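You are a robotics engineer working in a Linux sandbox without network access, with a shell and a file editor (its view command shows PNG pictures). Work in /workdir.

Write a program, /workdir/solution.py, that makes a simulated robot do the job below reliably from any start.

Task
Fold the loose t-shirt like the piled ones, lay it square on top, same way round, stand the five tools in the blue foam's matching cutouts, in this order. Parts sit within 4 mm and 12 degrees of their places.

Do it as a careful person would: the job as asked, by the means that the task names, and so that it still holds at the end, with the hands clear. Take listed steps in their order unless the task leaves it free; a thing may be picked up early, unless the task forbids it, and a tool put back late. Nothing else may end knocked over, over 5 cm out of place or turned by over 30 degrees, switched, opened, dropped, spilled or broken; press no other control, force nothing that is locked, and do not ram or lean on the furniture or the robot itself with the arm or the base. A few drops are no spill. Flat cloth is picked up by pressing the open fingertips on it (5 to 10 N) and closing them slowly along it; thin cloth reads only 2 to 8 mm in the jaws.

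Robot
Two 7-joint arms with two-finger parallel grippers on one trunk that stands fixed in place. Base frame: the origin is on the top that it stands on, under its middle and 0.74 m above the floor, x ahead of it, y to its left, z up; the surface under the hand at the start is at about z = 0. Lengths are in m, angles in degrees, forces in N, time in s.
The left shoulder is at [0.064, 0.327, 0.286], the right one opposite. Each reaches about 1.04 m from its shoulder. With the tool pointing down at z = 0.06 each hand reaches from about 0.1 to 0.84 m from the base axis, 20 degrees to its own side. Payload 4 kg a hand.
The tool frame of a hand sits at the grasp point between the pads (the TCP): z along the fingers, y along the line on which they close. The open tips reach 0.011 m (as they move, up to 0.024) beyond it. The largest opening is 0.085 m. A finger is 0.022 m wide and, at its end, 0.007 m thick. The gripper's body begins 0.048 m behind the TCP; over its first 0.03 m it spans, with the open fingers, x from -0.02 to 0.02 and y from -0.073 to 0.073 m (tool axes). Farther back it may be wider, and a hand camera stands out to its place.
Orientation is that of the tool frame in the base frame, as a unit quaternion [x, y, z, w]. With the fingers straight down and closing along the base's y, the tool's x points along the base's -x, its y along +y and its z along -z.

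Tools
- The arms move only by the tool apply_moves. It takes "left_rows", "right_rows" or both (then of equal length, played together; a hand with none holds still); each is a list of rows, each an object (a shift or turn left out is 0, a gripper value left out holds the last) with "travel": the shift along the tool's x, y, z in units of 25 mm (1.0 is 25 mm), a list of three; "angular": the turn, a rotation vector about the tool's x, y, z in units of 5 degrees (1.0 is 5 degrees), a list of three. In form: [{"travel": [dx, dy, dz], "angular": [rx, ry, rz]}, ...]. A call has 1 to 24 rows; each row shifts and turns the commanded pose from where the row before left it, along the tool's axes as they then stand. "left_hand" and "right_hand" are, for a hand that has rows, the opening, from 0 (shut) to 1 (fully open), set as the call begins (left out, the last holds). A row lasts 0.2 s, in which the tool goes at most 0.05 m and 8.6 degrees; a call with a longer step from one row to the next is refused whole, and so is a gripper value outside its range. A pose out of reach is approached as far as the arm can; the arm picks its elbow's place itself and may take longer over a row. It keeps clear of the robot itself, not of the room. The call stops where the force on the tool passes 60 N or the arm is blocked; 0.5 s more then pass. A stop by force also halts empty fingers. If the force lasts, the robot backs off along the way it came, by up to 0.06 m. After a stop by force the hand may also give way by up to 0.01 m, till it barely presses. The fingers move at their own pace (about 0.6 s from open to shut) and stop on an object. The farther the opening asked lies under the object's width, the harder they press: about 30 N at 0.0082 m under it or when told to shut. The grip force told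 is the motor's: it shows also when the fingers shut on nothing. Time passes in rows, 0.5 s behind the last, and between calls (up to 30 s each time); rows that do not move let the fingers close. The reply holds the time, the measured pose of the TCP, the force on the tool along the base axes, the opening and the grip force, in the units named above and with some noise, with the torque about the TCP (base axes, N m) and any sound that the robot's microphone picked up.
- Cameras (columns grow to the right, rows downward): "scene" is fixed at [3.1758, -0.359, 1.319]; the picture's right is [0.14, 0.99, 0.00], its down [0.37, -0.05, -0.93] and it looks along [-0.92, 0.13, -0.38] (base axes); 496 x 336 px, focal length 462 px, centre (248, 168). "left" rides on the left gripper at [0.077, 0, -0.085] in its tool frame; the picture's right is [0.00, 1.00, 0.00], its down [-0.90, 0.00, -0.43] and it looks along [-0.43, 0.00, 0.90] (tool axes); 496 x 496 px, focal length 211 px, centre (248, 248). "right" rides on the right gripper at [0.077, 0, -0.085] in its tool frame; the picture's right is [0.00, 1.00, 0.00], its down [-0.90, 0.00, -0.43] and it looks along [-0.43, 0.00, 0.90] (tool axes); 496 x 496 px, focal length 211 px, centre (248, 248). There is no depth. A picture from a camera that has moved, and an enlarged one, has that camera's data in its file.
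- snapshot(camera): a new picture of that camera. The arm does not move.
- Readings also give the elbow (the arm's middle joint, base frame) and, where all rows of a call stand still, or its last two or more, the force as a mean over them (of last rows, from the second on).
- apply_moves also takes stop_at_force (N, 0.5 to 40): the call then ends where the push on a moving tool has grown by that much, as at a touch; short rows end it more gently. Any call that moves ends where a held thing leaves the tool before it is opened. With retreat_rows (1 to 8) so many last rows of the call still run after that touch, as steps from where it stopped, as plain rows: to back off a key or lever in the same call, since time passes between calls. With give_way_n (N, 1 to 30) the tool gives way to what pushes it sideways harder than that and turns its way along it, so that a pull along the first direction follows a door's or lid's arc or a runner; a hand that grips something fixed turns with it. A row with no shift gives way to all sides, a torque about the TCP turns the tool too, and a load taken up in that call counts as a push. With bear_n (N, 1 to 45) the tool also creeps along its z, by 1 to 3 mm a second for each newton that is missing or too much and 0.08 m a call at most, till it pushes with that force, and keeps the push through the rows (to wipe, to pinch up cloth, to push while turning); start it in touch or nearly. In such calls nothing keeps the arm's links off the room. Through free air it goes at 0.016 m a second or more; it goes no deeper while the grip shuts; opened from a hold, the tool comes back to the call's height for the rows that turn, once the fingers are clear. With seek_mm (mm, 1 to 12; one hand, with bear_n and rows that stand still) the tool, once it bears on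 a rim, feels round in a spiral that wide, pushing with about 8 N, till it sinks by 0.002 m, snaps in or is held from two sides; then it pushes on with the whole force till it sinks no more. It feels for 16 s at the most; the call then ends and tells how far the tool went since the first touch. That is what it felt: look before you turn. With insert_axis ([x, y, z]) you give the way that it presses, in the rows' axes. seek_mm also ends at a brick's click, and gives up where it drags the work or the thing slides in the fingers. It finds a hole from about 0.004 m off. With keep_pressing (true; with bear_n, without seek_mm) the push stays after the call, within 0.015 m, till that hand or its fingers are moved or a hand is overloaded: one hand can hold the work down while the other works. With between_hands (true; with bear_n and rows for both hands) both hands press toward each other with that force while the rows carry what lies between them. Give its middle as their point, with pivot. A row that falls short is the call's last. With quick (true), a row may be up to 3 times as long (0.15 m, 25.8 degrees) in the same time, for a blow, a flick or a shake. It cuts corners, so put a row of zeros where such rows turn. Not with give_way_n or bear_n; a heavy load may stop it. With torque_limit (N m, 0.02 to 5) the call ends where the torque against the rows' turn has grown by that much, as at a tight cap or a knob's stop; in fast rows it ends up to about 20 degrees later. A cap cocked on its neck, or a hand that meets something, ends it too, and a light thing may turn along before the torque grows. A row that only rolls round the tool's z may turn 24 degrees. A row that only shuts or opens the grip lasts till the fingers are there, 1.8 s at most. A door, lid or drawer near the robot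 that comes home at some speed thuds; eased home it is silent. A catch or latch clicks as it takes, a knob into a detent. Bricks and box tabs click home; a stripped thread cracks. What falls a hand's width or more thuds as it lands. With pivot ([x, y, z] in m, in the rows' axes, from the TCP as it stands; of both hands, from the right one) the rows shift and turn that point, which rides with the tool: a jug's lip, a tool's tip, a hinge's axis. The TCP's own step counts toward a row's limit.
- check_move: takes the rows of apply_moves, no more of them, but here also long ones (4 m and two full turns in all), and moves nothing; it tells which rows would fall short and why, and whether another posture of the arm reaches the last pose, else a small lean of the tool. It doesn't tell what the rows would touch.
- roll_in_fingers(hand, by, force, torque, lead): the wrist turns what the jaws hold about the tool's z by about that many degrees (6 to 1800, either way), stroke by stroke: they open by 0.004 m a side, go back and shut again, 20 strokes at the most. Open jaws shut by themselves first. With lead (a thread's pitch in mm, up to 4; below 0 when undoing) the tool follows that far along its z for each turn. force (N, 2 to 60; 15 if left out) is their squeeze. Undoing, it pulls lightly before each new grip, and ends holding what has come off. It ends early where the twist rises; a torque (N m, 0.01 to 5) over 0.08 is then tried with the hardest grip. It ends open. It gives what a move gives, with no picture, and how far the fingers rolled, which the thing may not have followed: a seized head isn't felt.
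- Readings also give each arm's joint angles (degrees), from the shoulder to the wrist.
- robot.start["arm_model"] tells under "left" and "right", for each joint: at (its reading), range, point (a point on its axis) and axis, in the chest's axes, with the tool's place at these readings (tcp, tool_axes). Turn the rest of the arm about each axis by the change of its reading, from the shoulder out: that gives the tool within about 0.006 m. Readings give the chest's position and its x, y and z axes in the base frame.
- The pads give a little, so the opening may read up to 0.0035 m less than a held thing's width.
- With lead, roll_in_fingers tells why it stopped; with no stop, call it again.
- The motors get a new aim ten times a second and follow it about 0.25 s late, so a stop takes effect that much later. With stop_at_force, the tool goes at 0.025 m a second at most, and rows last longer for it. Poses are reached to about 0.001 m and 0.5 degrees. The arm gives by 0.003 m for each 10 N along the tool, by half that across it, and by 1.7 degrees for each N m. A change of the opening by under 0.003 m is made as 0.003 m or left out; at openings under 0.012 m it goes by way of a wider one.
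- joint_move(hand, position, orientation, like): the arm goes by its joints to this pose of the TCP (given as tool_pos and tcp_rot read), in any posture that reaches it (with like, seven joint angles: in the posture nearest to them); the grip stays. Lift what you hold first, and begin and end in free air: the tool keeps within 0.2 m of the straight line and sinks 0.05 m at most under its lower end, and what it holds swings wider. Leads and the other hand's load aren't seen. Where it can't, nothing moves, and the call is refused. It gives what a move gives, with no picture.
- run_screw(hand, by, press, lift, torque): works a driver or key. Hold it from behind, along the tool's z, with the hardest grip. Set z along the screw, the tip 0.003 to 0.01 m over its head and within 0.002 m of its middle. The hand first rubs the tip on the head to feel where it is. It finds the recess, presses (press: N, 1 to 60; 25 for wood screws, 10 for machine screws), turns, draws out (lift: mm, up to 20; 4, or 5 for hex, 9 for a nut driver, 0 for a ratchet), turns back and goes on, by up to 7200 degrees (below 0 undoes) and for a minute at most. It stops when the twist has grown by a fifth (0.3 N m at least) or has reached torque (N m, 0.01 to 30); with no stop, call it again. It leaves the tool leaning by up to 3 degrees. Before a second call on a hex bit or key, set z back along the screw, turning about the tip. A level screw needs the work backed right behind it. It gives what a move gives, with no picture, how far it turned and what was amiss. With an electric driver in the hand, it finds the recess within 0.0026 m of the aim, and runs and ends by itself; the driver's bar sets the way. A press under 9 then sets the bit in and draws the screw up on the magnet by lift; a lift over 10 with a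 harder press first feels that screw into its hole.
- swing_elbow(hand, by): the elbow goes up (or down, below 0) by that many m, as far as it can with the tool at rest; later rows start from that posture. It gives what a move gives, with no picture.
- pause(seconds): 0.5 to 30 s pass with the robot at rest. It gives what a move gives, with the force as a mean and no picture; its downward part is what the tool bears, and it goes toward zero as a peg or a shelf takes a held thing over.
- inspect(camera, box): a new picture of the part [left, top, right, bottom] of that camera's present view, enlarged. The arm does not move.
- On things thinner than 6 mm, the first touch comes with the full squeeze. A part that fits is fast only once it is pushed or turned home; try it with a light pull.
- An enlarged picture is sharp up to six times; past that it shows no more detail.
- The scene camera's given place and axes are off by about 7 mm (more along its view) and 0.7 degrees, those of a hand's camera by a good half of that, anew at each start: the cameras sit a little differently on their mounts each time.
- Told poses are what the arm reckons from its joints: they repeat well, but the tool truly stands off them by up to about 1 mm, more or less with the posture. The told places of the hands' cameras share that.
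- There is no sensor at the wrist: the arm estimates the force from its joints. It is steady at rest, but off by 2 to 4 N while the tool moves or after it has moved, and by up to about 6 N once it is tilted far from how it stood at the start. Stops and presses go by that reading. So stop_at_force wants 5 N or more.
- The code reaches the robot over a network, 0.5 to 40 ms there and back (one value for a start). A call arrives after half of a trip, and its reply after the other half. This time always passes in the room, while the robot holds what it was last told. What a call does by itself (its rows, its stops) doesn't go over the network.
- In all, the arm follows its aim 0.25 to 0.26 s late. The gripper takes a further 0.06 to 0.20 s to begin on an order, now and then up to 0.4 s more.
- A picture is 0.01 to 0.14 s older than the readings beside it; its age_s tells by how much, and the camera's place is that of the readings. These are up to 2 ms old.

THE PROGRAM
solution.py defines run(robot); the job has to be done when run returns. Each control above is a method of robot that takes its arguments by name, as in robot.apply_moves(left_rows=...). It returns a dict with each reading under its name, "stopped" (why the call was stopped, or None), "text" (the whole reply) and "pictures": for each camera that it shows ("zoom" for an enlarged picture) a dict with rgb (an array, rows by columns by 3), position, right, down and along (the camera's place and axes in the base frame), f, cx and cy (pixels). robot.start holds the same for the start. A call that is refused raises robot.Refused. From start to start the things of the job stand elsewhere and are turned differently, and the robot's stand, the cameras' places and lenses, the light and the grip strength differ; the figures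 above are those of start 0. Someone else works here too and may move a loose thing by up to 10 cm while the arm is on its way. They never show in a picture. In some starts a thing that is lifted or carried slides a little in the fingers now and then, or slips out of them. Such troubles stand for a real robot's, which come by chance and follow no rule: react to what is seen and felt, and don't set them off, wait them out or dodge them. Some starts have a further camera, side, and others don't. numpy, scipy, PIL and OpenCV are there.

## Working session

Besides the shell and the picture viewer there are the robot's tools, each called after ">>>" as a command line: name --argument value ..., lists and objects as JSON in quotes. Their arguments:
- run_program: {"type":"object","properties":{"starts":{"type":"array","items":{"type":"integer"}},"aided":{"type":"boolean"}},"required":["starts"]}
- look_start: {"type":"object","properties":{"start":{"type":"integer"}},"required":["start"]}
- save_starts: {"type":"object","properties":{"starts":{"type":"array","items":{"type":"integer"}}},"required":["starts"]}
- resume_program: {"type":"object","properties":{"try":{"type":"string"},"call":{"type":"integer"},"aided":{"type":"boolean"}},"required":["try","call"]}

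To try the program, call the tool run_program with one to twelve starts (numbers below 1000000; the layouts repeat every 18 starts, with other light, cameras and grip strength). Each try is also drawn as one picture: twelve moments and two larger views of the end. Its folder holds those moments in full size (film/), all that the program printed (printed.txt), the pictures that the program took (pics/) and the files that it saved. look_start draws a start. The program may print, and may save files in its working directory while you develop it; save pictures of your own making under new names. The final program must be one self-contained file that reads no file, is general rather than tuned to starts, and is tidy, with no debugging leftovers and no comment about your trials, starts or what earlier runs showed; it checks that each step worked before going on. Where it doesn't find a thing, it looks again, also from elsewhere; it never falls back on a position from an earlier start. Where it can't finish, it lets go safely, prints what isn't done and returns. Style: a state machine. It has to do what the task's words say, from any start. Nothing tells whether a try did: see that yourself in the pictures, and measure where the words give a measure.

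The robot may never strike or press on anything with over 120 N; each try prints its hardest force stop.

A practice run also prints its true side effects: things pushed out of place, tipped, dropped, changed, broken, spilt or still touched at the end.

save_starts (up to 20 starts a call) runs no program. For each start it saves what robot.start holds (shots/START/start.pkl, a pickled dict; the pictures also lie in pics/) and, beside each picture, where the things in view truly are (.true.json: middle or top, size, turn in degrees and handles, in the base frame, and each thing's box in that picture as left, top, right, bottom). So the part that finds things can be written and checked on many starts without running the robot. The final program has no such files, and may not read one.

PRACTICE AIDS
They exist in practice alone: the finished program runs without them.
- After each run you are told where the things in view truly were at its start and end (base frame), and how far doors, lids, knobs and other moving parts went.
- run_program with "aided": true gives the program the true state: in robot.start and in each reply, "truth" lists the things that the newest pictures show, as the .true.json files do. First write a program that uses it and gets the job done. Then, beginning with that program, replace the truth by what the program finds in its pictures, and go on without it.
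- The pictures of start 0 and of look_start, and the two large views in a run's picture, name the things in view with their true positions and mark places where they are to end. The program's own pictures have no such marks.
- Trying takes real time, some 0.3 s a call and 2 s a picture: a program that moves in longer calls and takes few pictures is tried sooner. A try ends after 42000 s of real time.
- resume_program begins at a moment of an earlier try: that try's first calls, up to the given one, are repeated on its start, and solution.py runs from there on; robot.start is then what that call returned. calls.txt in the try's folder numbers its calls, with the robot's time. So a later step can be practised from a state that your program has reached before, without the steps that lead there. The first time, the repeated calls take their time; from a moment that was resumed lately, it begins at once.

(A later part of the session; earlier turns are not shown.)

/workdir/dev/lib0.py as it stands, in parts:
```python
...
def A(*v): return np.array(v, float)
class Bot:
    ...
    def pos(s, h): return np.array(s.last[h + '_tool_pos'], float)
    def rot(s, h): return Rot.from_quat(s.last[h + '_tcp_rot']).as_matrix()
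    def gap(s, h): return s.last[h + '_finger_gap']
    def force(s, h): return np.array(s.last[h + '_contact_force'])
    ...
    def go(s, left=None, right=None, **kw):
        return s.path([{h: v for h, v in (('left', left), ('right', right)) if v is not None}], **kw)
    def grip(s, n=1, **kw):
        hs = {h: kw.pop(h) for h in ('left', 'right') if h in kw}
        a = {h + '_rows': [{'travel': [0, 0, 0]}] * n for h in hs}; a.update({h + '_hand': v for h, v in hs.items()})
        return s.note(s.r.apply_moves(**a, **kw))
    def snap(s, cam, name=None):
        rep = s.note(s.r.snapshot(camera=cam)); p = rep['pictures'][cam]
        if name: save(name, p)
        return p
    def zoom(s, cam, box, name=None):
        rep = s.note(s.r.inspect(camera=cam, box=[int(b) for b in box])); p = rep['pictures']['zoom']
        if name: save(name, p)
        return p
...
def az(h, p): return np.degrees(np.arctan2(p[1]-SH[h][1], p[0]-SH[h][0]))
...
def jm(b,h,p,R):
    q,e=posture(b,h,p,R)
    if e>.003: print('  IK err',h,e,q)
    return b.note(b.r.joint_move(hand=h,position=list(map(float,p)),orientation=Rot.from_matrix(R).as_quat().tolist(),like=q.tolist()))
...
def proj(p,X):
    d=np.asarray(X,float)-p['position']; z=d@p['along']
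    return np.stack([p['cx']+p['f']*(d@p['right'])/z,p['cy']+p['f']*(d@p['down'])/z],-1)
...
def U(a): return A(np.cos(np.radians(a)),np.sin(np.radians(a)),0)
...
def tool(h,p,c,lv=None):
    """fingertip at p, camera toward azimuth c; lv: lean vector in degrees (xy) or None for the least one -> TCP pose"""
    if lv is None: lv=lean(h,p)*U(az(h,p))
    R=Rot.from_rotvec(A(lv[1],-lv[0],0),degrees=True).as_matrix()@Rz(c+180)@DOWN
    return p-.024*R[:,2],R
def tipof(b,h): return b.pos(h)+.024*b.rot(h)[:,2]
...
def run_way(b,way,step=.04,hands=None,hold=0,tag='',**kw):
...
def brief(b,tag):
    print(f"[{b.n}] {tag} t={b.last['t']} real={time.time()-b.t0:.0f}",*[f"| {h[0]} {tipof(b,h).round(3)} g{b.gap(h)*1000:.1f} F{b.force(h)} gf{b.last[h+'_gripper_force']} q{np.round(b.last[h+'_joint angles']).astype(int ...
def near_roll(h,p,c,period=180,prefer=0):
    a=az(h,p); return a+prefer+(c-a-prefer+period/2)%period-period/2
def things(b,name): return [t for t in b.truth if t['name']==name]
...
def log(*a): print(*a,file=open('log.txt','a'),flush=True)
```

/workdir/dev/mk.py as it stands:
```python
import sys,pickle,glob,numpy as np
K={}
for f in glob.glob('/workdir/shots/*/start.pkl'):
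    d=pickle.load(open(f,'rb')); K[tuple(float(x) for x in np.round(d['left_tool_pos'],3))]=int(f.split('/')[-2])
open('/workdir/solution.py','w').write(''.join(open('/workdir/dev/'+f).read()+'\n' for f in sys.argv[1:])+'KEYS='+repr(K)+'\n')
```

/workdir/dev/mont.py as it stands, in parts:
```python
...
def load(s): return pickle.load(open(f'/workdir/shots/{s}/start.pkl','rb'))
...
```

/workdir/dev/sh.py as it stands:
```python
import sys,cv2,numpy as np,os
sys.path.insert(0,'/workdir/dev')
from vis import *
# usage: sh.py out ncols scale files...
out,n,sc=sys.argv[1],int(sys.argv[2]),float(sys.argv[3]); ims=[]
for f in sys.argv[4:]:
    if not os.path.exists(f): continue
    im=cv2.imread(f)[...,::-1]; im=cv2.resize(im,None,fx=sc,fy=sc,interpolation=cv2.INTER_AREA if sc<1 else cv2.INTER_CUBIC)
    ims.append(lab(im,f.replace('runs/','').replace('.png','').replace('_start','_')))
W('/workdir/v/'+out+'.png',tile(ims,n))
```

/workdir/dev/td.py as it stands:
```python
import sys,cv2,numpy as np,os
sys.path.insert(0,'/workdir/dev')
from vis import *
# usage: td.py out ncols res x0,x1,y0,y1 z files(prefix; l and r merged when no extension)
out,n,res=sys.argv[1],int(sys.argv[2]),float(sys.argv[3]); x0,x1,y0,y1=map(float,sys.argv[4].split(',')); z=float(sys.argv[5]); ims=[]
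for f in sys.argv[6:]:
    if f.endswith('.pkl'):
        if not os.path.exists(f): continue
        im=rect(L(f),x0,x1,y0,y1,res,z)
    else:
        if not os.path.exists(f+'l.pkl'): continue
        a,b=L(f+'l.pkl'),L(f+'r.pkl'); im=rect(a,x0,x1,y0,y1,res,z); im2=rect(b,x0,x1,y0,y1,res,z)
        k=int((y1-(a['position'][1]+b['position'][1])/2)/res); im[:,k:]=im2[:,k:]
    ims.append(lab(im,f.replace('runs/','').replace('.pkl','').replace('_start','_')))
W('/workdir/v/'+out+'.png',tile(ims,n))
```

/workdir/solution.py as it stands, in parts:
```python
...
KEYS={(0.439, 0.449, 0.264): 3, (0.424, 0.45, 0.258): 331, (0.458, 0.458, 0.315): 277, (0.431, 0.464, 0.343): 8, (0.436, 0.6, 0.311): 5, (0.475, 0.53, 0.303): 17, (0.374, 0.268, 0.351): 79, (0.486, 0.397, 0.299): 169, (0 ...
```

View /workdir/v/c.png

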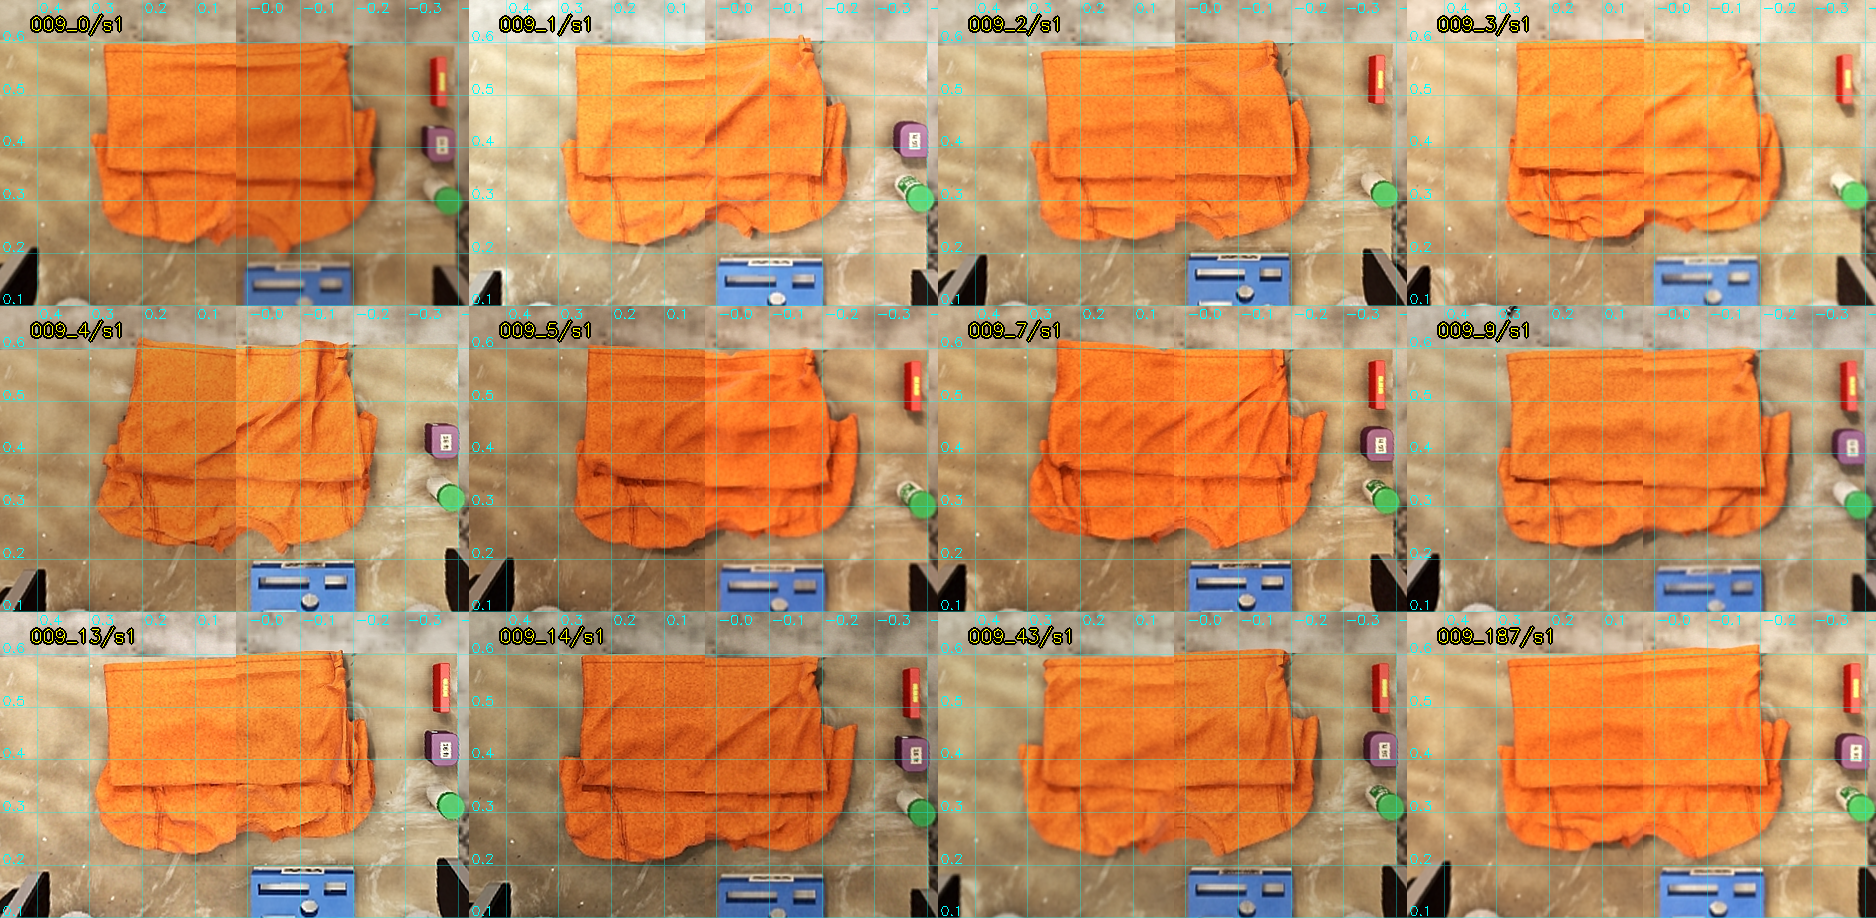

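View /workdir/v/b.png

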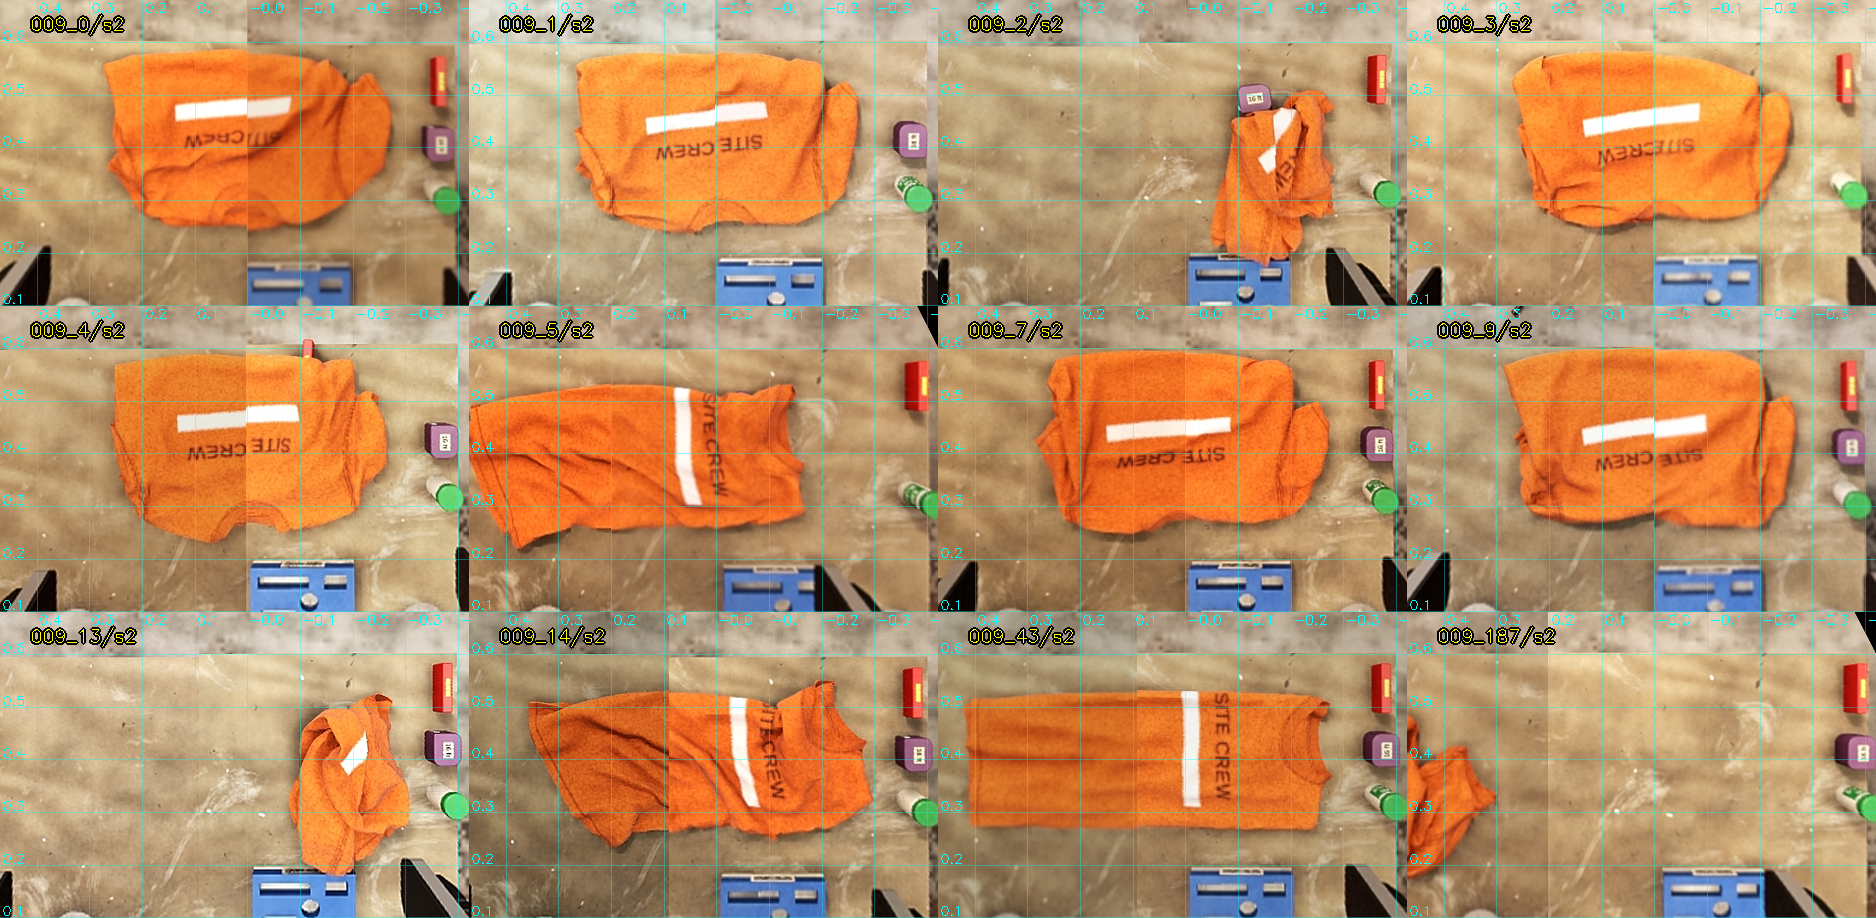

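```bash
cd /workdir; python3 dev/sh.py a 5 0.8 runs/010_start{0,1,3,4,13}/h3.png runs/010_start{0,1,3,4,13}/w3.png  runs/010_start{0,1,3,4,13}/top.png runs/010_start{0,1,3,4,13}/p3r.png
```

```text
(no output)
```

View /workdir/v/a.png

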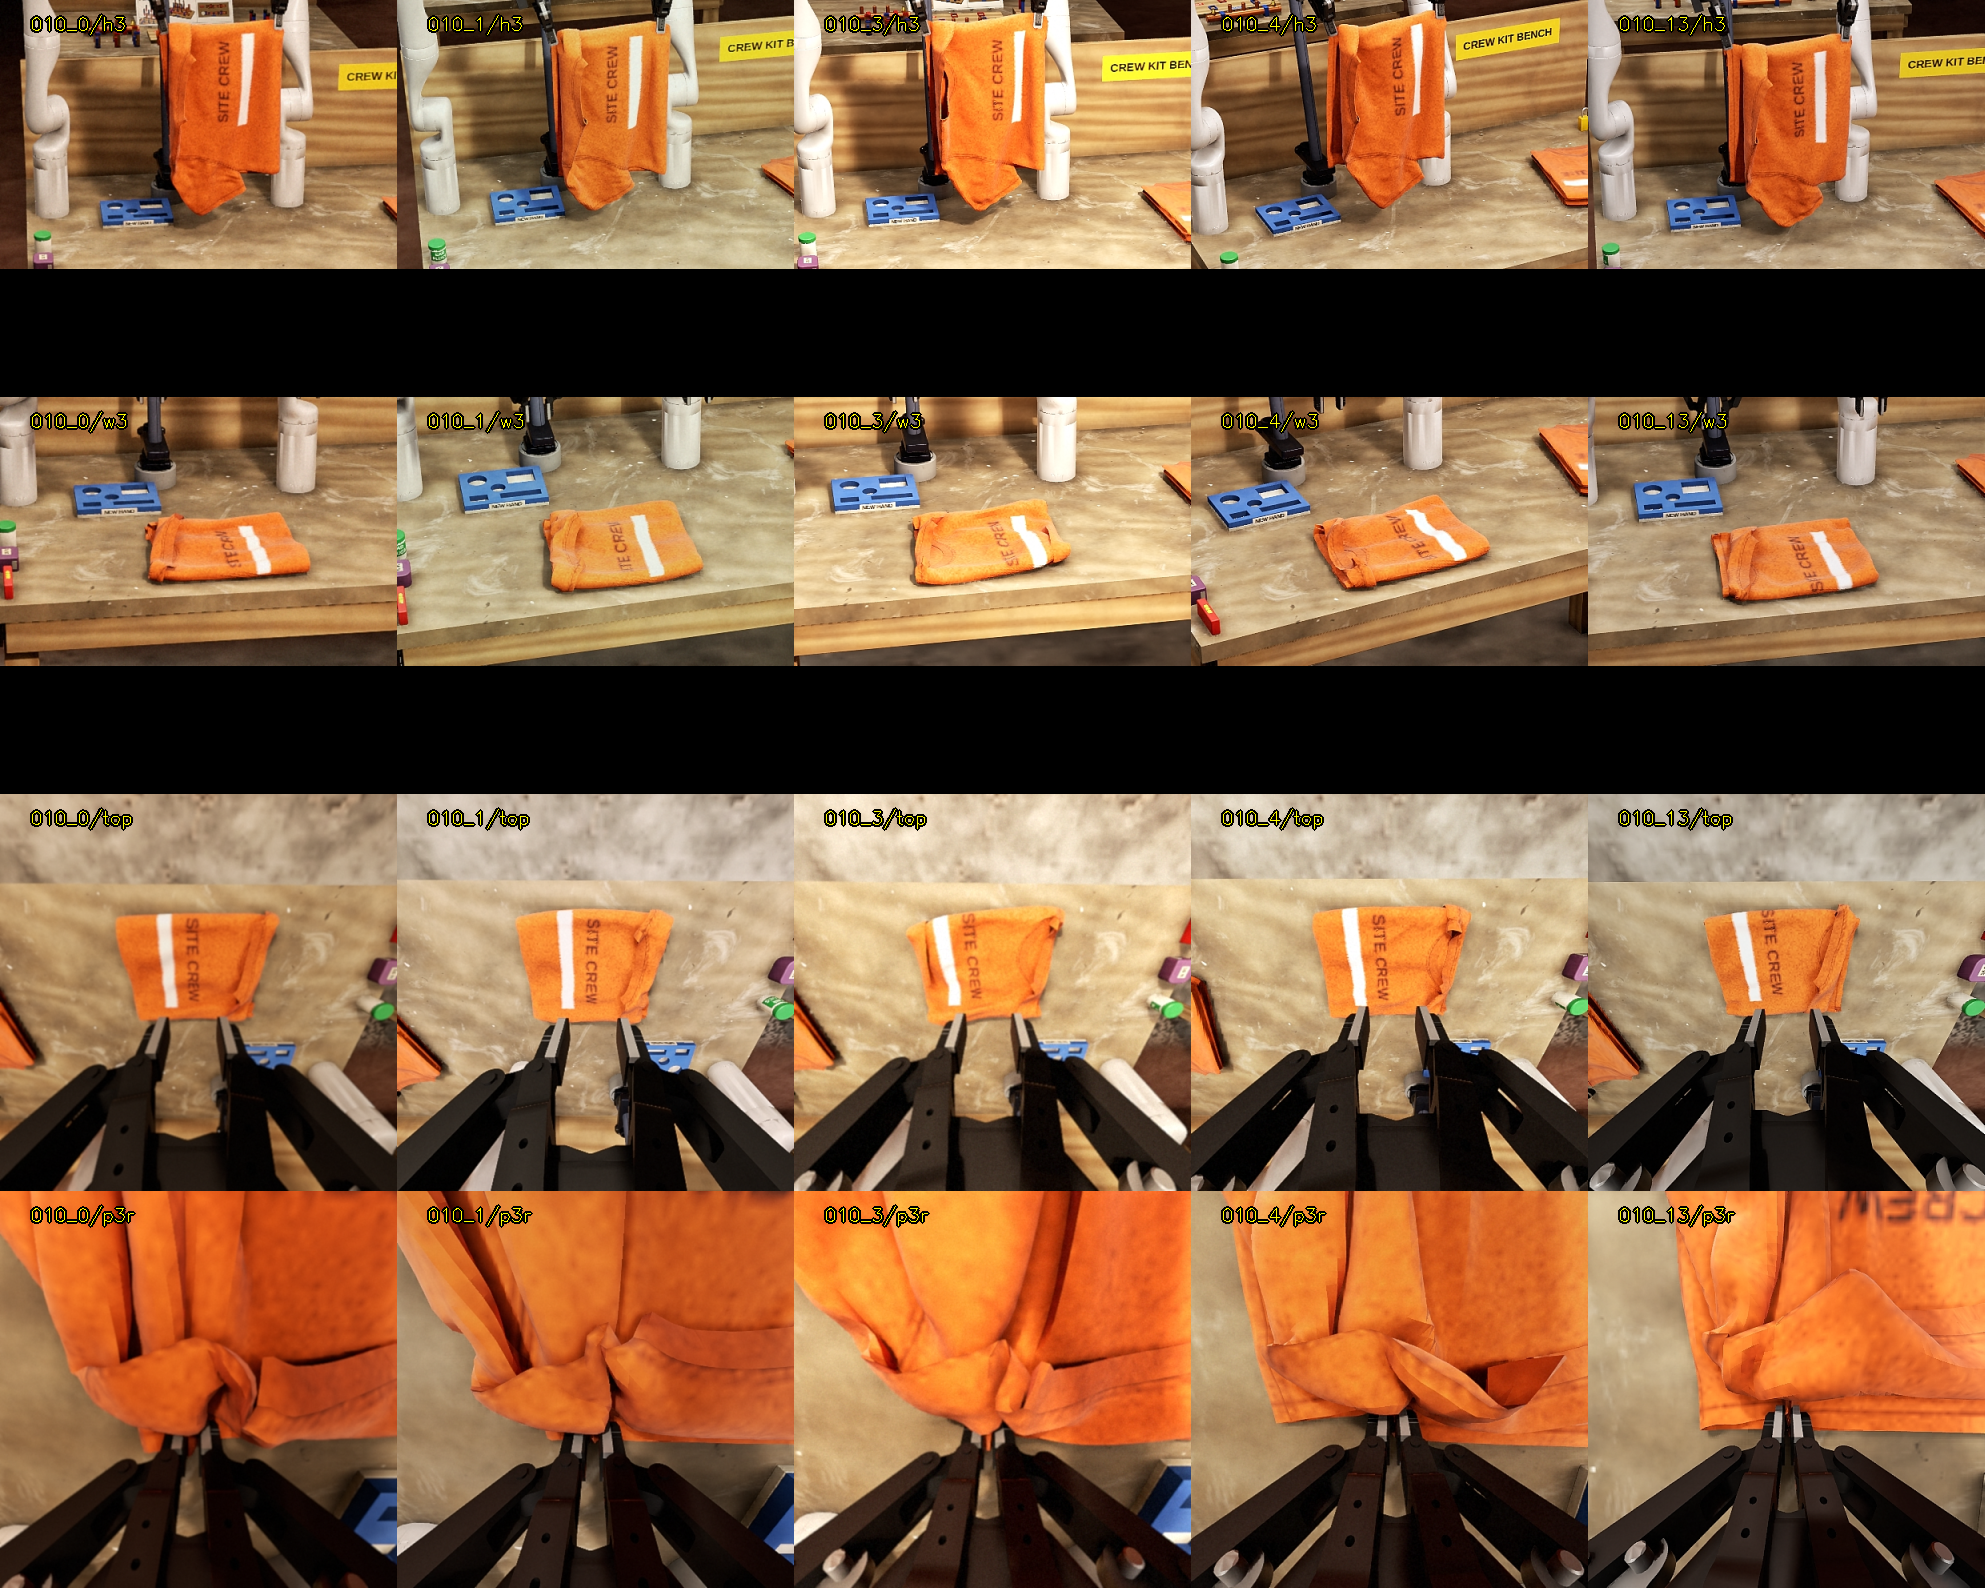

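```bash
cd /workdir; sed -n 1,36p runs/010_start7/calls.txt | cut -c1-170; cat runs/010_start7/printed.txt | head -5; python3 - <<'E'
import json,glob
for f in sorted(glob.glob('shots/1/pics/*.true.json'))[:3]:
    d=json.load(open(f)); print(f,d.keys())
    for t in d['things']: print('  ',t)
E
```

```text
1 8.1 s joint_move
2 16.1 s joint_move
3 16.1 s snapshot
4 16.1 s snapshot
5 19.1 s apply_moves
6 19.1 s snapshot
7 21.5 s apply_moves
8 23.8 s apply_moves
9 28.2 s apply_moves
10 29.1 s apply_moves
11 30.5 s apply_moves
12 30.5 s snapshot
13 33.3 s apply_moves
14 33.3 s snapshot
15 34.9 s apply_moves
16 36.0 s apply_moves
17 38.4 s apply_moves
18 39.5 s apply_moves
19 40.4 s apply_moves
20 40.4 s snapshot
21 42.4 s apply_moves
22 42.4 s snapshot
23 43.8 s apply_moves
24 45.4 s apply_moves
25 48.4 s apply_moves
26 49.3 s apply_moves
27 50.5 s apply_moves
28 50.6 s snapshot
29 52.7 s apply_moves
30 52.8 s snapshot
31 54.1 s apply_moves
32 55.2 s apply_moves
33 59.8 s apply_moves
34 60.9 s apply_moves
35 62.0 s apply_moves
36 62.0 s snapshot
VAR (0, 0.042, 15, 0, (0.014, 0))
  STOPPED  stopped in row 10 (right hand): the held thing left the tool; the commanded pose is now the measured one
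Traceback (most recent call last):
shots/1/pics/000_left.true.json dict_keys(['time_s', 'things'])
   {'name': 'crew t-shirt', 'centre': [0.29, 0.254, 0.014], 'corners': [[0.176, 0.519, 0.009], [0.168, 0.038, 0.006], [0.52, 0.072, 0.022], [0.508, 0.447, 0.002]], 'top_z': 0.057, 'own_corners': [[0.511, 0.074, 0.002], [0.508, 0.447, 0.002], [0.176, 0.519, 0.009], [0.19, 0.04, 0.002]], 'lies_open': 0.43, 'neck': [0.15, 0.26, 0.002], 'box': [0, 152, 183, 326]}
   {'name': 'earplug jar', 'centre': [0.517, 0.015, 0.029], 'size': [0.044, 0.044, 0.057], 'yaw': 106.0, 'tilt': 0, 'foot_top_z': [0.0, 0.057], 'box': [0, 313, 5, 325]}
   {'name': 'pocket tape', 'centre': [0.437, -0.173, 0.017], 'size': [0.06, 0.05, 0.034], 'yaw': -29.0, 'tilt': 0, 'foot_top_z': [0.0, 0.034]}
   {'name': 'pocket level', 'centre': [0.53, -0.127, 0.017], 'size': [0.09, 0.018, 0.034], 'yaw': 63.0, 'tilt': 0, 'foot_top_z': [0.0, 0.034]}
   {'name': 'lockout padlock', 'centre': [0.52, 0.694, 0.038], 'size': [0.038, 0.022, 0.076], 'yaw': 84.0, 'tilt': 0, 'foot_top_z': [0.0, 0.076], 'box': [257, 313, 274, 341]}
   {'name': 'penlight', 'centre': [0.449, 0.565, 0.036], 'size': [0.031, 0.031, 0.072], 'yaw': -87.0, 'tilt': 0, 'foot_top_z': [0.0, 0.072], 'box': [202, 290, 218, 320]}
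   {'name': 'tool foam', 'centre': [0.31, -0.105, 0.011], 'size': [0.19, 0.144, 0.022], 'yaw': 90.0, 'tilt': 0, 'foot_top_z': [0.0, 0.022]}
   {'name': 'folded crew t-shirt', 'centre': [0.184, 0.75, 0.029], 'size': [0.286, 0.372, 0.02], 'yaw': 107.0, 'tilt': 0, 'foot_top_z': [0.02, 0.039], 'box': [201, 38, 389, 281]}
   {'name': 'folded crew t-shirt', 'centre': [0.18, 0.757, 0.009], 'size': [0.286, 0.372, 0.02], 'yaw': 105.0, 'tilt': 0, 'foot_top_z': [-0.004, 0.022]}
shots/1/pics/000_right.true.json dict_keys(['time_s', 'things'])
   {'name': 'crew t-shirt', 'centre': [0.29, 0.254, 0.014], 'corners': [[0.176, 0.519, 0.009], [0.168, 0.038, 0.006], [0.52, 0.072, 0.022], [0.508, 0.447, 0.002]], 'top_z': 0.057, 'own_corners': [[0.511, 0.074, 0.002], [0.508, 0.447, 0.002], [0.176, 0.519, 0.009], [0.19, 0.04, 0.002]], 'lies_open': 0.43, 'neck': [0.15, 0.26, 0.002], 'box': [305, 0, 496, 244]}
   {'name': 'earplug jar', 'centre': [0.517, 0.015, 0.029], 'size': [0.044, 0.044, 0.057], 'yaw': 106.0, 'tilt': 0, 'foot_top_z': [0.0, 0.057], 'box': [256, 225, 288, 265]}
   {'name': 'pocket tape', 'centre': [0.437, -0.173, 0.017], 'size': [0.06, 0.05, 0.034], 'yaw': -29.0, 'tilt': 0, 'foot_top_z': [0.0, 0.034], 'box': [113, 160, 165, 214]}
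   {'name': 'pocket level', 'centre': [0.53, -0.127, 0.017], 'size': [0.09, 0.018, 0.034], 'yaw': 63.0, 'tilt': 0, 'foot_top_z': [0.0, 0.034], 'box': [148, 229, 210, 268]}
   {'name': 'lockout padlock', 'centre': [0.52, 0.694, 0.038], 'size': [0.038, 0.022, 0.076], 'yaw': 84.0, 'tilt': 0, 'foot_top_z': [0.0, 0.076]}
   {'name': 'penlight', 'centre': [0.449, 0.565, 0.036], 'size': [0.031, 0.031, 0.072], 'yaw': -87.0, 'tilt': 0, 'foot_top_z': [0.0, 0.072]}
   {'name': 'tool foam', 'centre': [0.31, -0.105, 0.011], 'size': [0.19, 0.144, 0.022], 'yaw': 90.0, 'tilt': 0, 'foot_top_z': [0.0, 0.022], 'box': [69, 0, 258, 145]}
   {'name': 'folded crew t-shirt', 'centre': [0.184, 0.75, 0.029], 'size': [0.286, 0.372, 0.02], 'yaw': 107.0, 'tilt': 0, 'foot_top_z': [0.02, 0.039]}
   {'name': 'folded crew t-shirt', 'centre': [0.18, 0.757, 0.009], 'size': [0.286, 0.372, 0.02], 'yaw': 105.0, 'tilt': 0, 'foot_top_z': [-0.004, 0.022]}
shots/1/pics/000_scene.true.json dict_keys(['time_s', 'things'])
   {'name': 'crew t-shirt', 'centre': [0.29, 0.254, 0.014], 'corners': [[0.176, 0.519, 0.009], [0.168, 0.038, 0.006], [0.52, 0.072, 0.022], [0.508, 0.447, 0.002]], 'top_z': 0.057, 'own_corners': [[0.511, 0.074, 0.002], [0.508, 0.447, 0.002], [0.176, 0.519, 0.009], [0.19, 0.04, 0.002]], 'lies_open': 0.43, 'neck': [0.15, 0.26, 0.002], 'box': [229, 165, 306, 204]}
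   {'name': 'earplug jar', 'centre': [0.517, 0.015, 0.029], 'size': [0.044, 0.044, 0.057], 'yaw': 106.0, 'tilt': 0, 'foot_top_z': [0.0, 0.057], 'box': [232, 197, 239, 209]}
   {'name': 'pocket tape', 'centre': [0.437, -0.173, 0.017], 'size': [0.06, 0.05, 0.034], 'yaw': -29.0, 'tilt': 0, 'foot_top_z': [0.0, 0.034], 'box': [197, 195, 207, 206]}
   {'name': 'pocket level', 'centre': [0.53, -0.127, 0.017], 'size': [0.09, 0.018, 0.034], 'yaw': 63.0, 'tilt': 0, 'foot_top_z': [0.0, 0.034], 'box': [204, 205, 220, 213]}
   {'name': 'lockout padlock', 'centre': [0.52, 0.694, 0.038], 'size': [0.038, 0.022, 0.076], 'yaw': 84.0, 'tilt': 0, 'foot_top_z': [0.0, 0.076], 'box': [341, 183, 349, 194]}
   {'name': 'penlight', 'centre': [0.449, 0.565, 0.036], 'size': [0.031, 0.031, 0.072], 'yaw': -87.0, 'tilt': 0, 'foot_top_z': [0.0, 0.072], 'box': [318, 179, 323, 191]}
   {'name': 'tool foam', 'centre': [0.31, -0.105, 0.011], 'size': [0.19, 0.144, 0.022], 'yaw': 90.0, 'tilt': 0, 'foot_top_z': [0.0, 0.022], 'box': [194, 180, 228, 198]}
   {'name': 'folded crew t-shirt', 'centre': [0.184, 0.75, 0.029], 'size': [0.286, 0.372, 0.02], 'yaw': 107.0, 'tilt': 0, 'foot_top_z': [0.02, 0.039], 'box': [305, 147, 367, 178]}
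   {'name': 'folded crew t-shirt', 'centre': [0.18, 0.757, 0.009], 'size': [0.286, 0.372, 0.02], 'yaw': 105.0, 'tilt': 0, 'foot_top_z': [-0.004, 0.022], 'box': [307, 160, 367, 181]}
```

View /workdir/start0/pics/000_right.png

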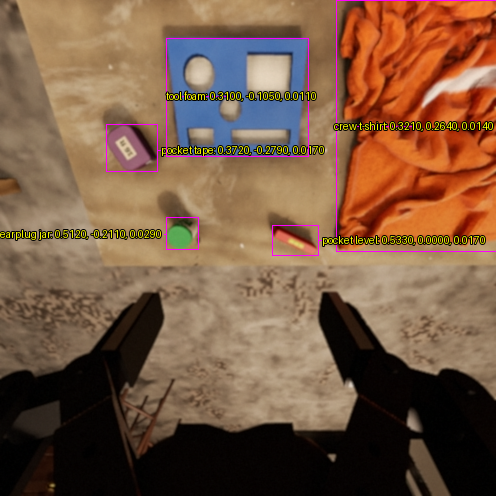

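```bash
cd /workdir; cat dev/vis.py; python3 dev/td.py a 4 0.0005 0.22,0.40,-0.22,0.01 0.022 runs/010_start{1,3,4,7,13,14,43,0}/ir.pkl; python3 dev/td.py b 4 0.0015 -0.1,0.65,0.35,1.05 0.039 runs/010_start{1,3,4,7,13,14,43,0}/il.pkl
```

```text
import pickle,numpy as np,cv2
def L(f): return pickle.load(open(f,'rb'))
def proj(p,X):
    d=np.asarray(X,float)-p['position']; z=d@p['along']
    return np.stack([p['cx']+p['f']*(d@p['right'])/z,p['cy']+p['f']*(d@p['down'])/z],-1),z
def rect(p,x0=-.3,x1=.8,y0=-.5,y1=1.1,res=.001,z=0,grid=True):
    # image: up = +x, left = +y
    xs=np.arange(x1,x0,-res); ys=np.arange(y1,y0,-res)
    X=np.stack(np.broadcast_arrays(xs[:,None],ys[None,:],z),-1)
    uv,d=proj(p,X); uv=(uv-.5).astype(np.float32); uv[d<=0]=-10
    im=cv2.remap(np.asarray(p['rgb']),uv[...,0],uv[...,1],cv2.INTER_CUBIC)
    if grid:
        ov=im.copy()
        for x in np.arange(np.ceil(x0*10)/10,x1+1e-6,.1):
            r=int(round((x1-x)/res)); cv2.line(ov,(0,r),(im.shape[1],r),(0,255,255),1); cv2.putText(im,f'{x:.1f}',(2,r-2),0,.45,(0,255,255),1);cv2.putText(ov,f'{x:.1f}',(2,r-2),0,.45,(0,255,255),1)
        for y in np.arange(np.ceil(y0*10)/10,y1+1e-6,.1):
            c=int(round((y1-y)/res)); cv2.line(ov,(c,0),(c,im.shape[0]),(0,255,255),1); cv2.putText(im,f'{y:.1f}',(c+2,12),0,.45,(0,255,255),1);cv2.putText(ov,f'{y:.1f}',(c+2,12),0,.45,(0,255,255),1)
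        im=cv2.addWeighted(im,.65,ov,.35,0)
    return im
def W(f,im): cv2.imwrite(f,np.ascontiguousarray(im[...,::-1]))
def tile(ims,n):
    h=max(i.shape[0] for i in ims); w=max(i.shape[1] for i in ims)
    ims=[np.pad(i,((0,h-i.shape[0]),(0,w-i.shape[1]),(0,0))) for i in ims]
    while len(ims)%n: ims.append(np.zeros_like(ims[0]))
    return np.vstack([np.hstack(ims[i:i+n]) for i in range(0,len(ims),n)])
def lab(im,t):
    im=np.ascontiguousarray(im).copy(); cv2.putText(im,t,(30,30),0,.6,(0,0,0),4); cv2.putText(im,t,(30,30),0,.6,(255,255,0),1); return im
```

View /workdir/v/a.png

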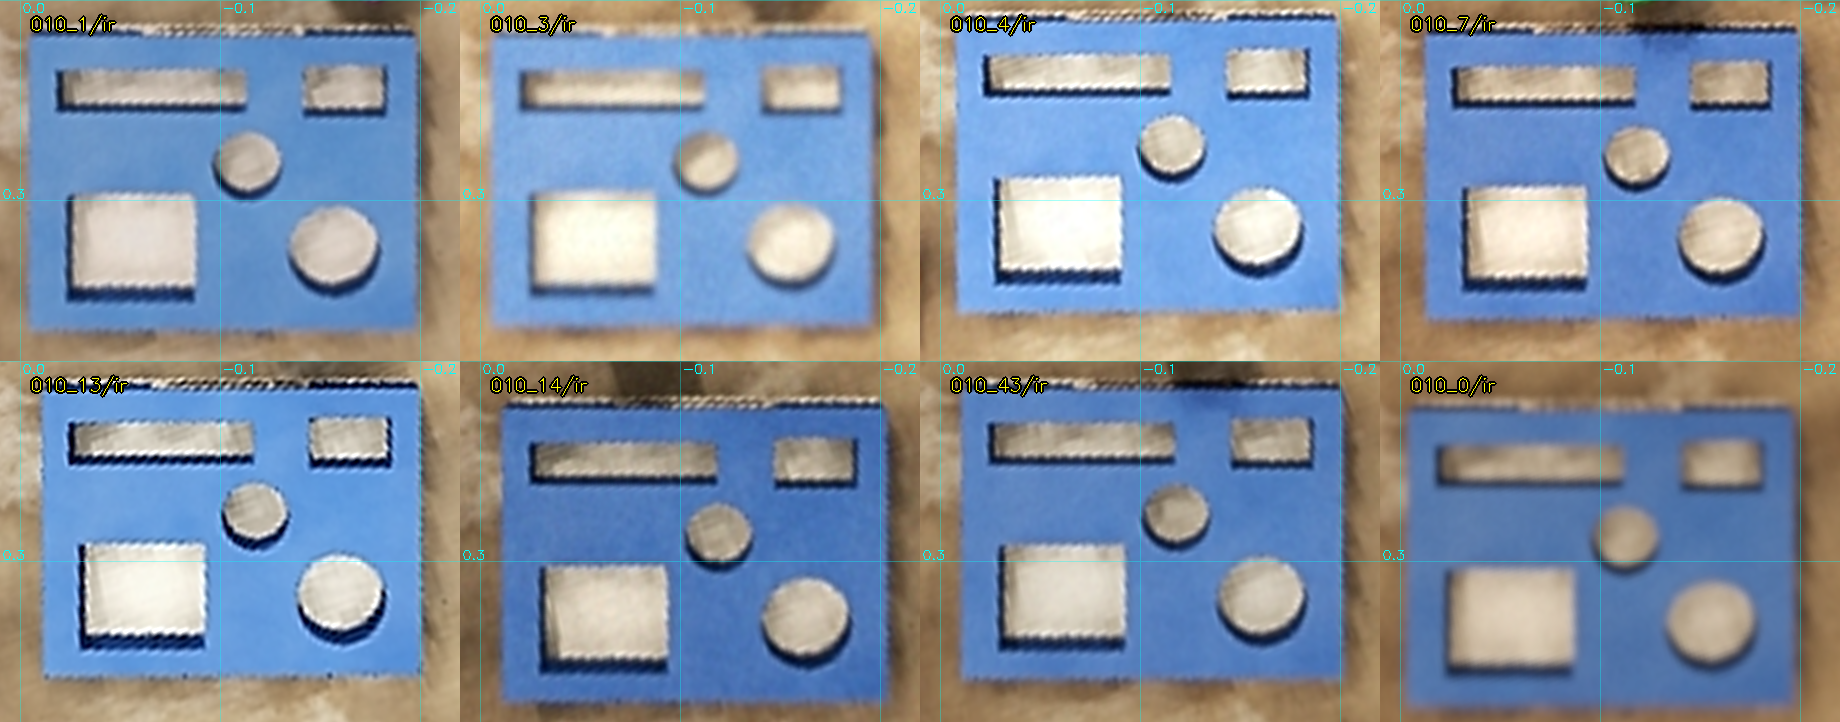

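View /workdir/v/b.png

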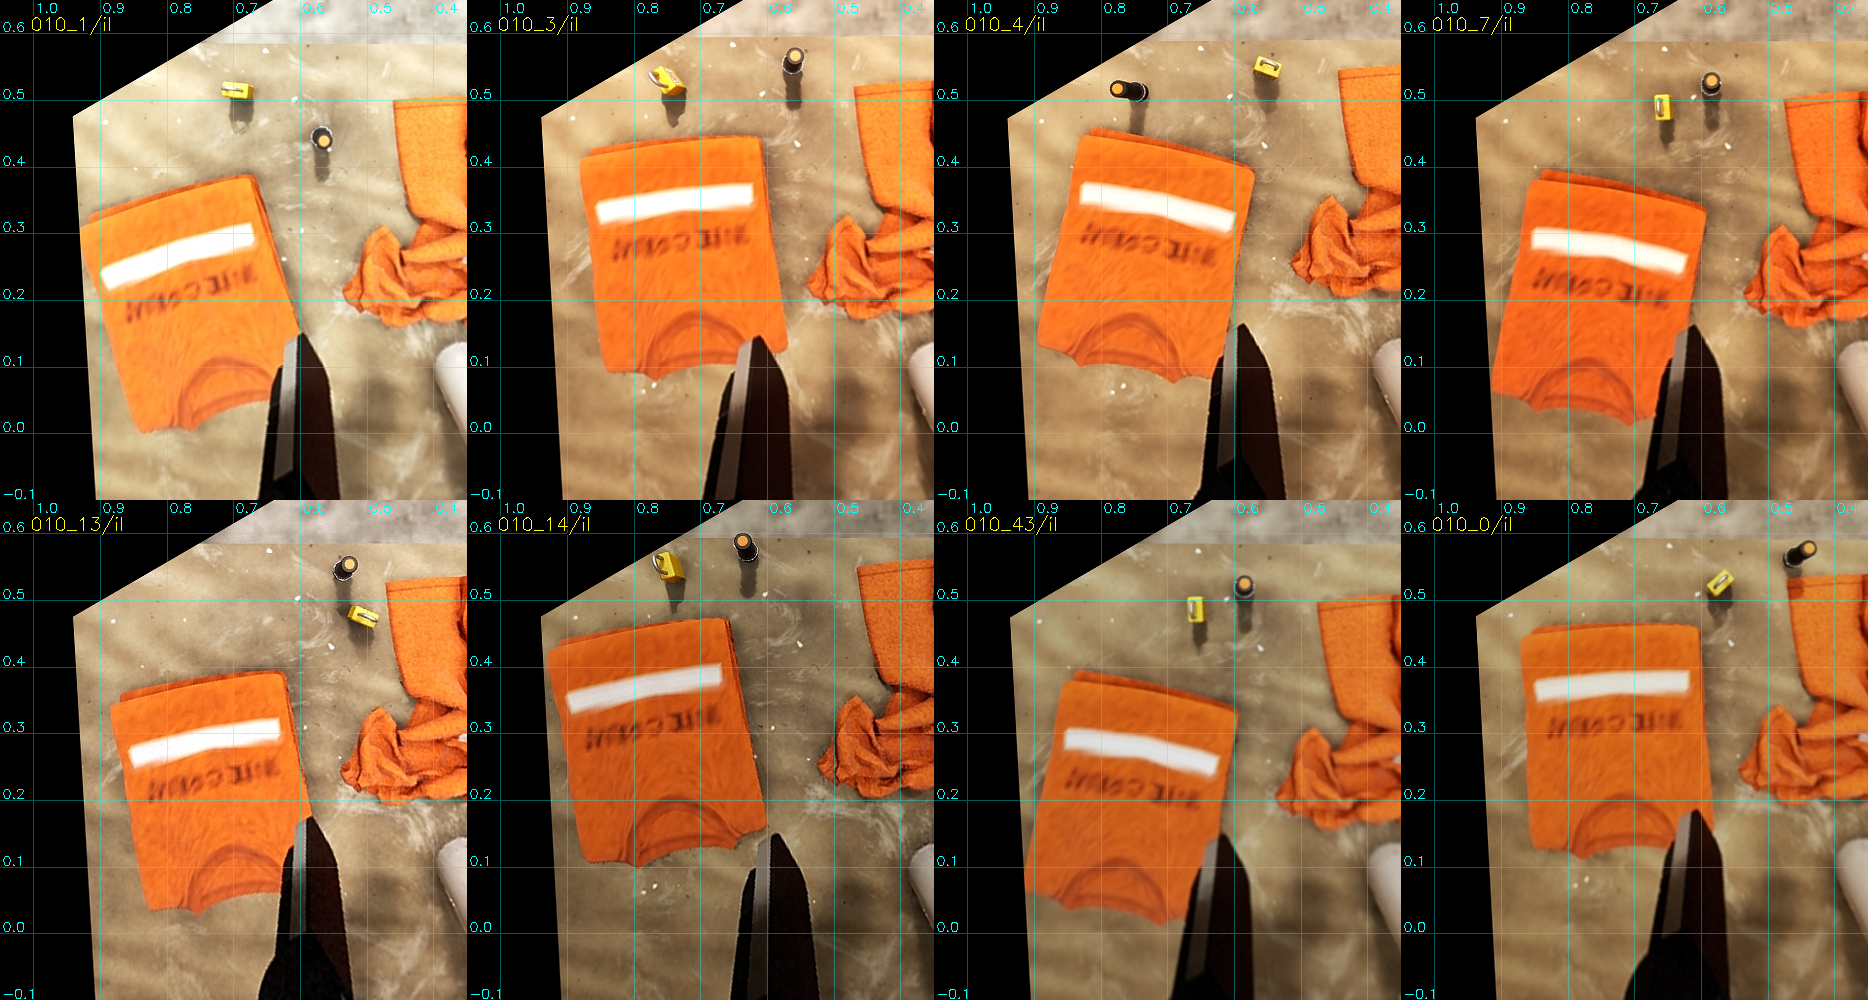

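```bash
cd /workdir; cat > dev/e5.py <<'E'
import json
HS=('left','right')
CUT={'pocket level':(.045,.035,90),'pocket tape':(-.032,.045,90),'earplug jar':(-.034,-.0547,None),'penlight':(.009,-.012,None),'lockout padlock':(.045,-.0595,90)}
ZT={'pocket level':.021,'pocket tape':.021,'earplug jar':.03,'penlight':.036,'lockout padlock':.026}
def shot(b,h,name,box=None):
    p=b.zoom(h,box,name) if box is not None else b.snap(h,name); json.dump({'truth':b.truth,'pos':b.pos(h).tolist(),'rot':b.rot(h).tolist(),'gap':b.gap(h)},open(name+'.json','w')); return p
def up(b,h,z): run_way(b,[{h:(A(*tipof(b,h)[:2],z),None)}],step=.048)
def slabs(b,tag):
    b.snap('left'); S=sorted(things(b,'folded crew t-shirt'),key=lambda t:-t['centre'][2]); log(tag,[(t['centre'],t['yaw']) for t in S]); return S
def push(b,edge,s,d,two,tag,tilt=0):
    S=slabs(b,'before '+tag)[-1]; C=A(*S['centre'][:2],0); a=S['yaw']%180-90+edge; n=U(a); half=.186 if edge%180==0 else .143
    p=C-n*(half+.025)+U(a+90)*s; c=near_roll('left',p,a)
    run_way(b,[{'left':(p+A(0,0,.12),c)},{'left':(p+A(0,0,-.007 if two else .005),c)}],step=.048,hands={'left':1 if two else 0})
    for k in range(3):
        run_way(b,[{'left':(tipof(b,'left')+n*(d+.014)/3,c)}],step=.015); log('  tip',tipof(b,'left'),b.force('left')); slabs(b,'  step')
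    run_way(b,[{'left':(tipof(b,'left')-n*.015,c)},{'left':(tipof(b,'left')-n*.015+A(0,0,.14),c)}],step=.048)
def run(robot):
    b=Bot(robot); T={t['name']:t for t in robot.start['truth']}; key=KEYS[tuple(np.round(robot.start['left_tool_pos'],3))]
    jm(b,'left',*tool('left',A(.42,.55,.33),0)); jm(b,'right',*tool('right',A(.42,-.15,.33),0))
    for h in HS: shot(b,h,'sv'+h[0]); T.update({t['name']:t for t in b.truth})
    run_way(b,[{'left':(A(.3,.72,.38),0)}],step=.048); shot(b,'left','pile')
    run_way(b,[{'left':(A(.45,.3,.3),0)}],step=.048); shot(b,'left','shirt')
    F=A(.31,-.105,0); HOME={'left':(A(.42,.55,.25),0),'right':(A(.36,-.4,.25),0)}
    for h,names in (('right',['pocket level','pocket tape','earplug jar']),('left',['penlight','lockout padlock'])):
        a=az(h,F)
        for k,(da,z,off) in enumerate(((-90,.14,.04),(0,.2,.0),(90,.14,.04),(0,.12,.07))):
            run_way(b,[{h:(F-U(a+da)*off+A(0,0,z),a+da)}],step=.048); shot(b,h,f'cal{h[0]}{k}')
        for nm in names:
            tag=nm.split()[-1]
            for k in range(3):
                t=T[nm]; p=A(*t['centre'][:2],0); cc=lambda t,p: near_roll(h,p,t['yaw'] if CUT[nm][2] else 0)
                run_way(b,[{h:(p+A(0,0,.14),cc(t,p))}],step=.048,hands={h:1}); q=shot(b,h,f'{tag}{k}_above'); t=T[nm]=(things(b,nm) or [t])[0]
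                if t['tilt']>30: log(nm,'fallen',t); break
                u=proj(q,t['centre']); 
                if 70<u[0]<420 and 70<u[1]<420: shot(b,h,f'{tag}{k}_zoom',[u[0]-70,u[1]-70,u[0]+70,u[1]+70])
                p=A(*t['centre'][:2],0); w=t['size'][1]; c=cc(t,p); zt=ZT[nm]
                run_way(b,[{h:(p+A(0,0,.12),c)},{h:(p+A(0,0,zt),c)}],step=.048,hands={h:min(1,(w+.025)/.085)}); shot(b,h,f'{tag}{k}_open'); b.grip(**{h:0}); brief(b,tag+' shut'); shot(b,h,f'{tag}{k}_shut'); log(things(b,nm))
                ok=b.gap(h)>w-.014
                if ok:
                    d=F+A(*CUT[nm][:2],0); c2=near_roll(h,d,CUT[nm][2] or 0)
                    for z in (.01,.03,.06,.1):
                        r=run_way(b,[{h:(p+A(0,0,zt+z),c)}],step=.03); brief(b,f'lift {z}')
                        if b.gap(h)<w-.014: ok=False; break
                if ok:
                    r=run_way(b,[{h:(d+A(0,0,zt+.1),c2)}],step=.04); brief(b,'carried'); ok=b.gap(h)>w-.014
                if ok:
                    run_way(b,[{h:(d+A(0,0,zt+.028),c2)}],step=.03); shot(b,h,f'{tag}{k}_over'); log(things(b,nm))
                    b.go(**{h:(b.pos(h)-A(0,0,.032),None)},step=.004,stop_at_force=6); brief(b,'down'); log('floor',tipof(b,h)[2]-zt); shot(b,h,f'{tag}{k}_in'); log(things(b,nm),things(b,'tool foam'))
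                b.grip(**{h:min(1,(w+.012)/.085)}); up(b,h,.15); shot(b,h,f'{tag}{k}_done'); T[nm]=(things(b,nm) or [t])[0]; log('after',T[nm])
                if ok: break
        run_way(b,[{h:(F+A(0,0,.16),a)}],step=.048,hands={h:1}); shot(b,h,'full'+h[0]); run_way(b,[{h:HOME[h]}],step=.048)
    push(b,0,-.11,.06,False,'rear single -.11'); push(b,0,.08,.06,True,'rear two +.08'); push(b,90,-.15,.04,False,'side single'); push(b,180,0,.09,True,'far two')
E
python3 dev/mk.py lib0.py e5.py && python3 dev/fake.py 1 3 2>&1 | tail -20
```

```text
(no output)
```

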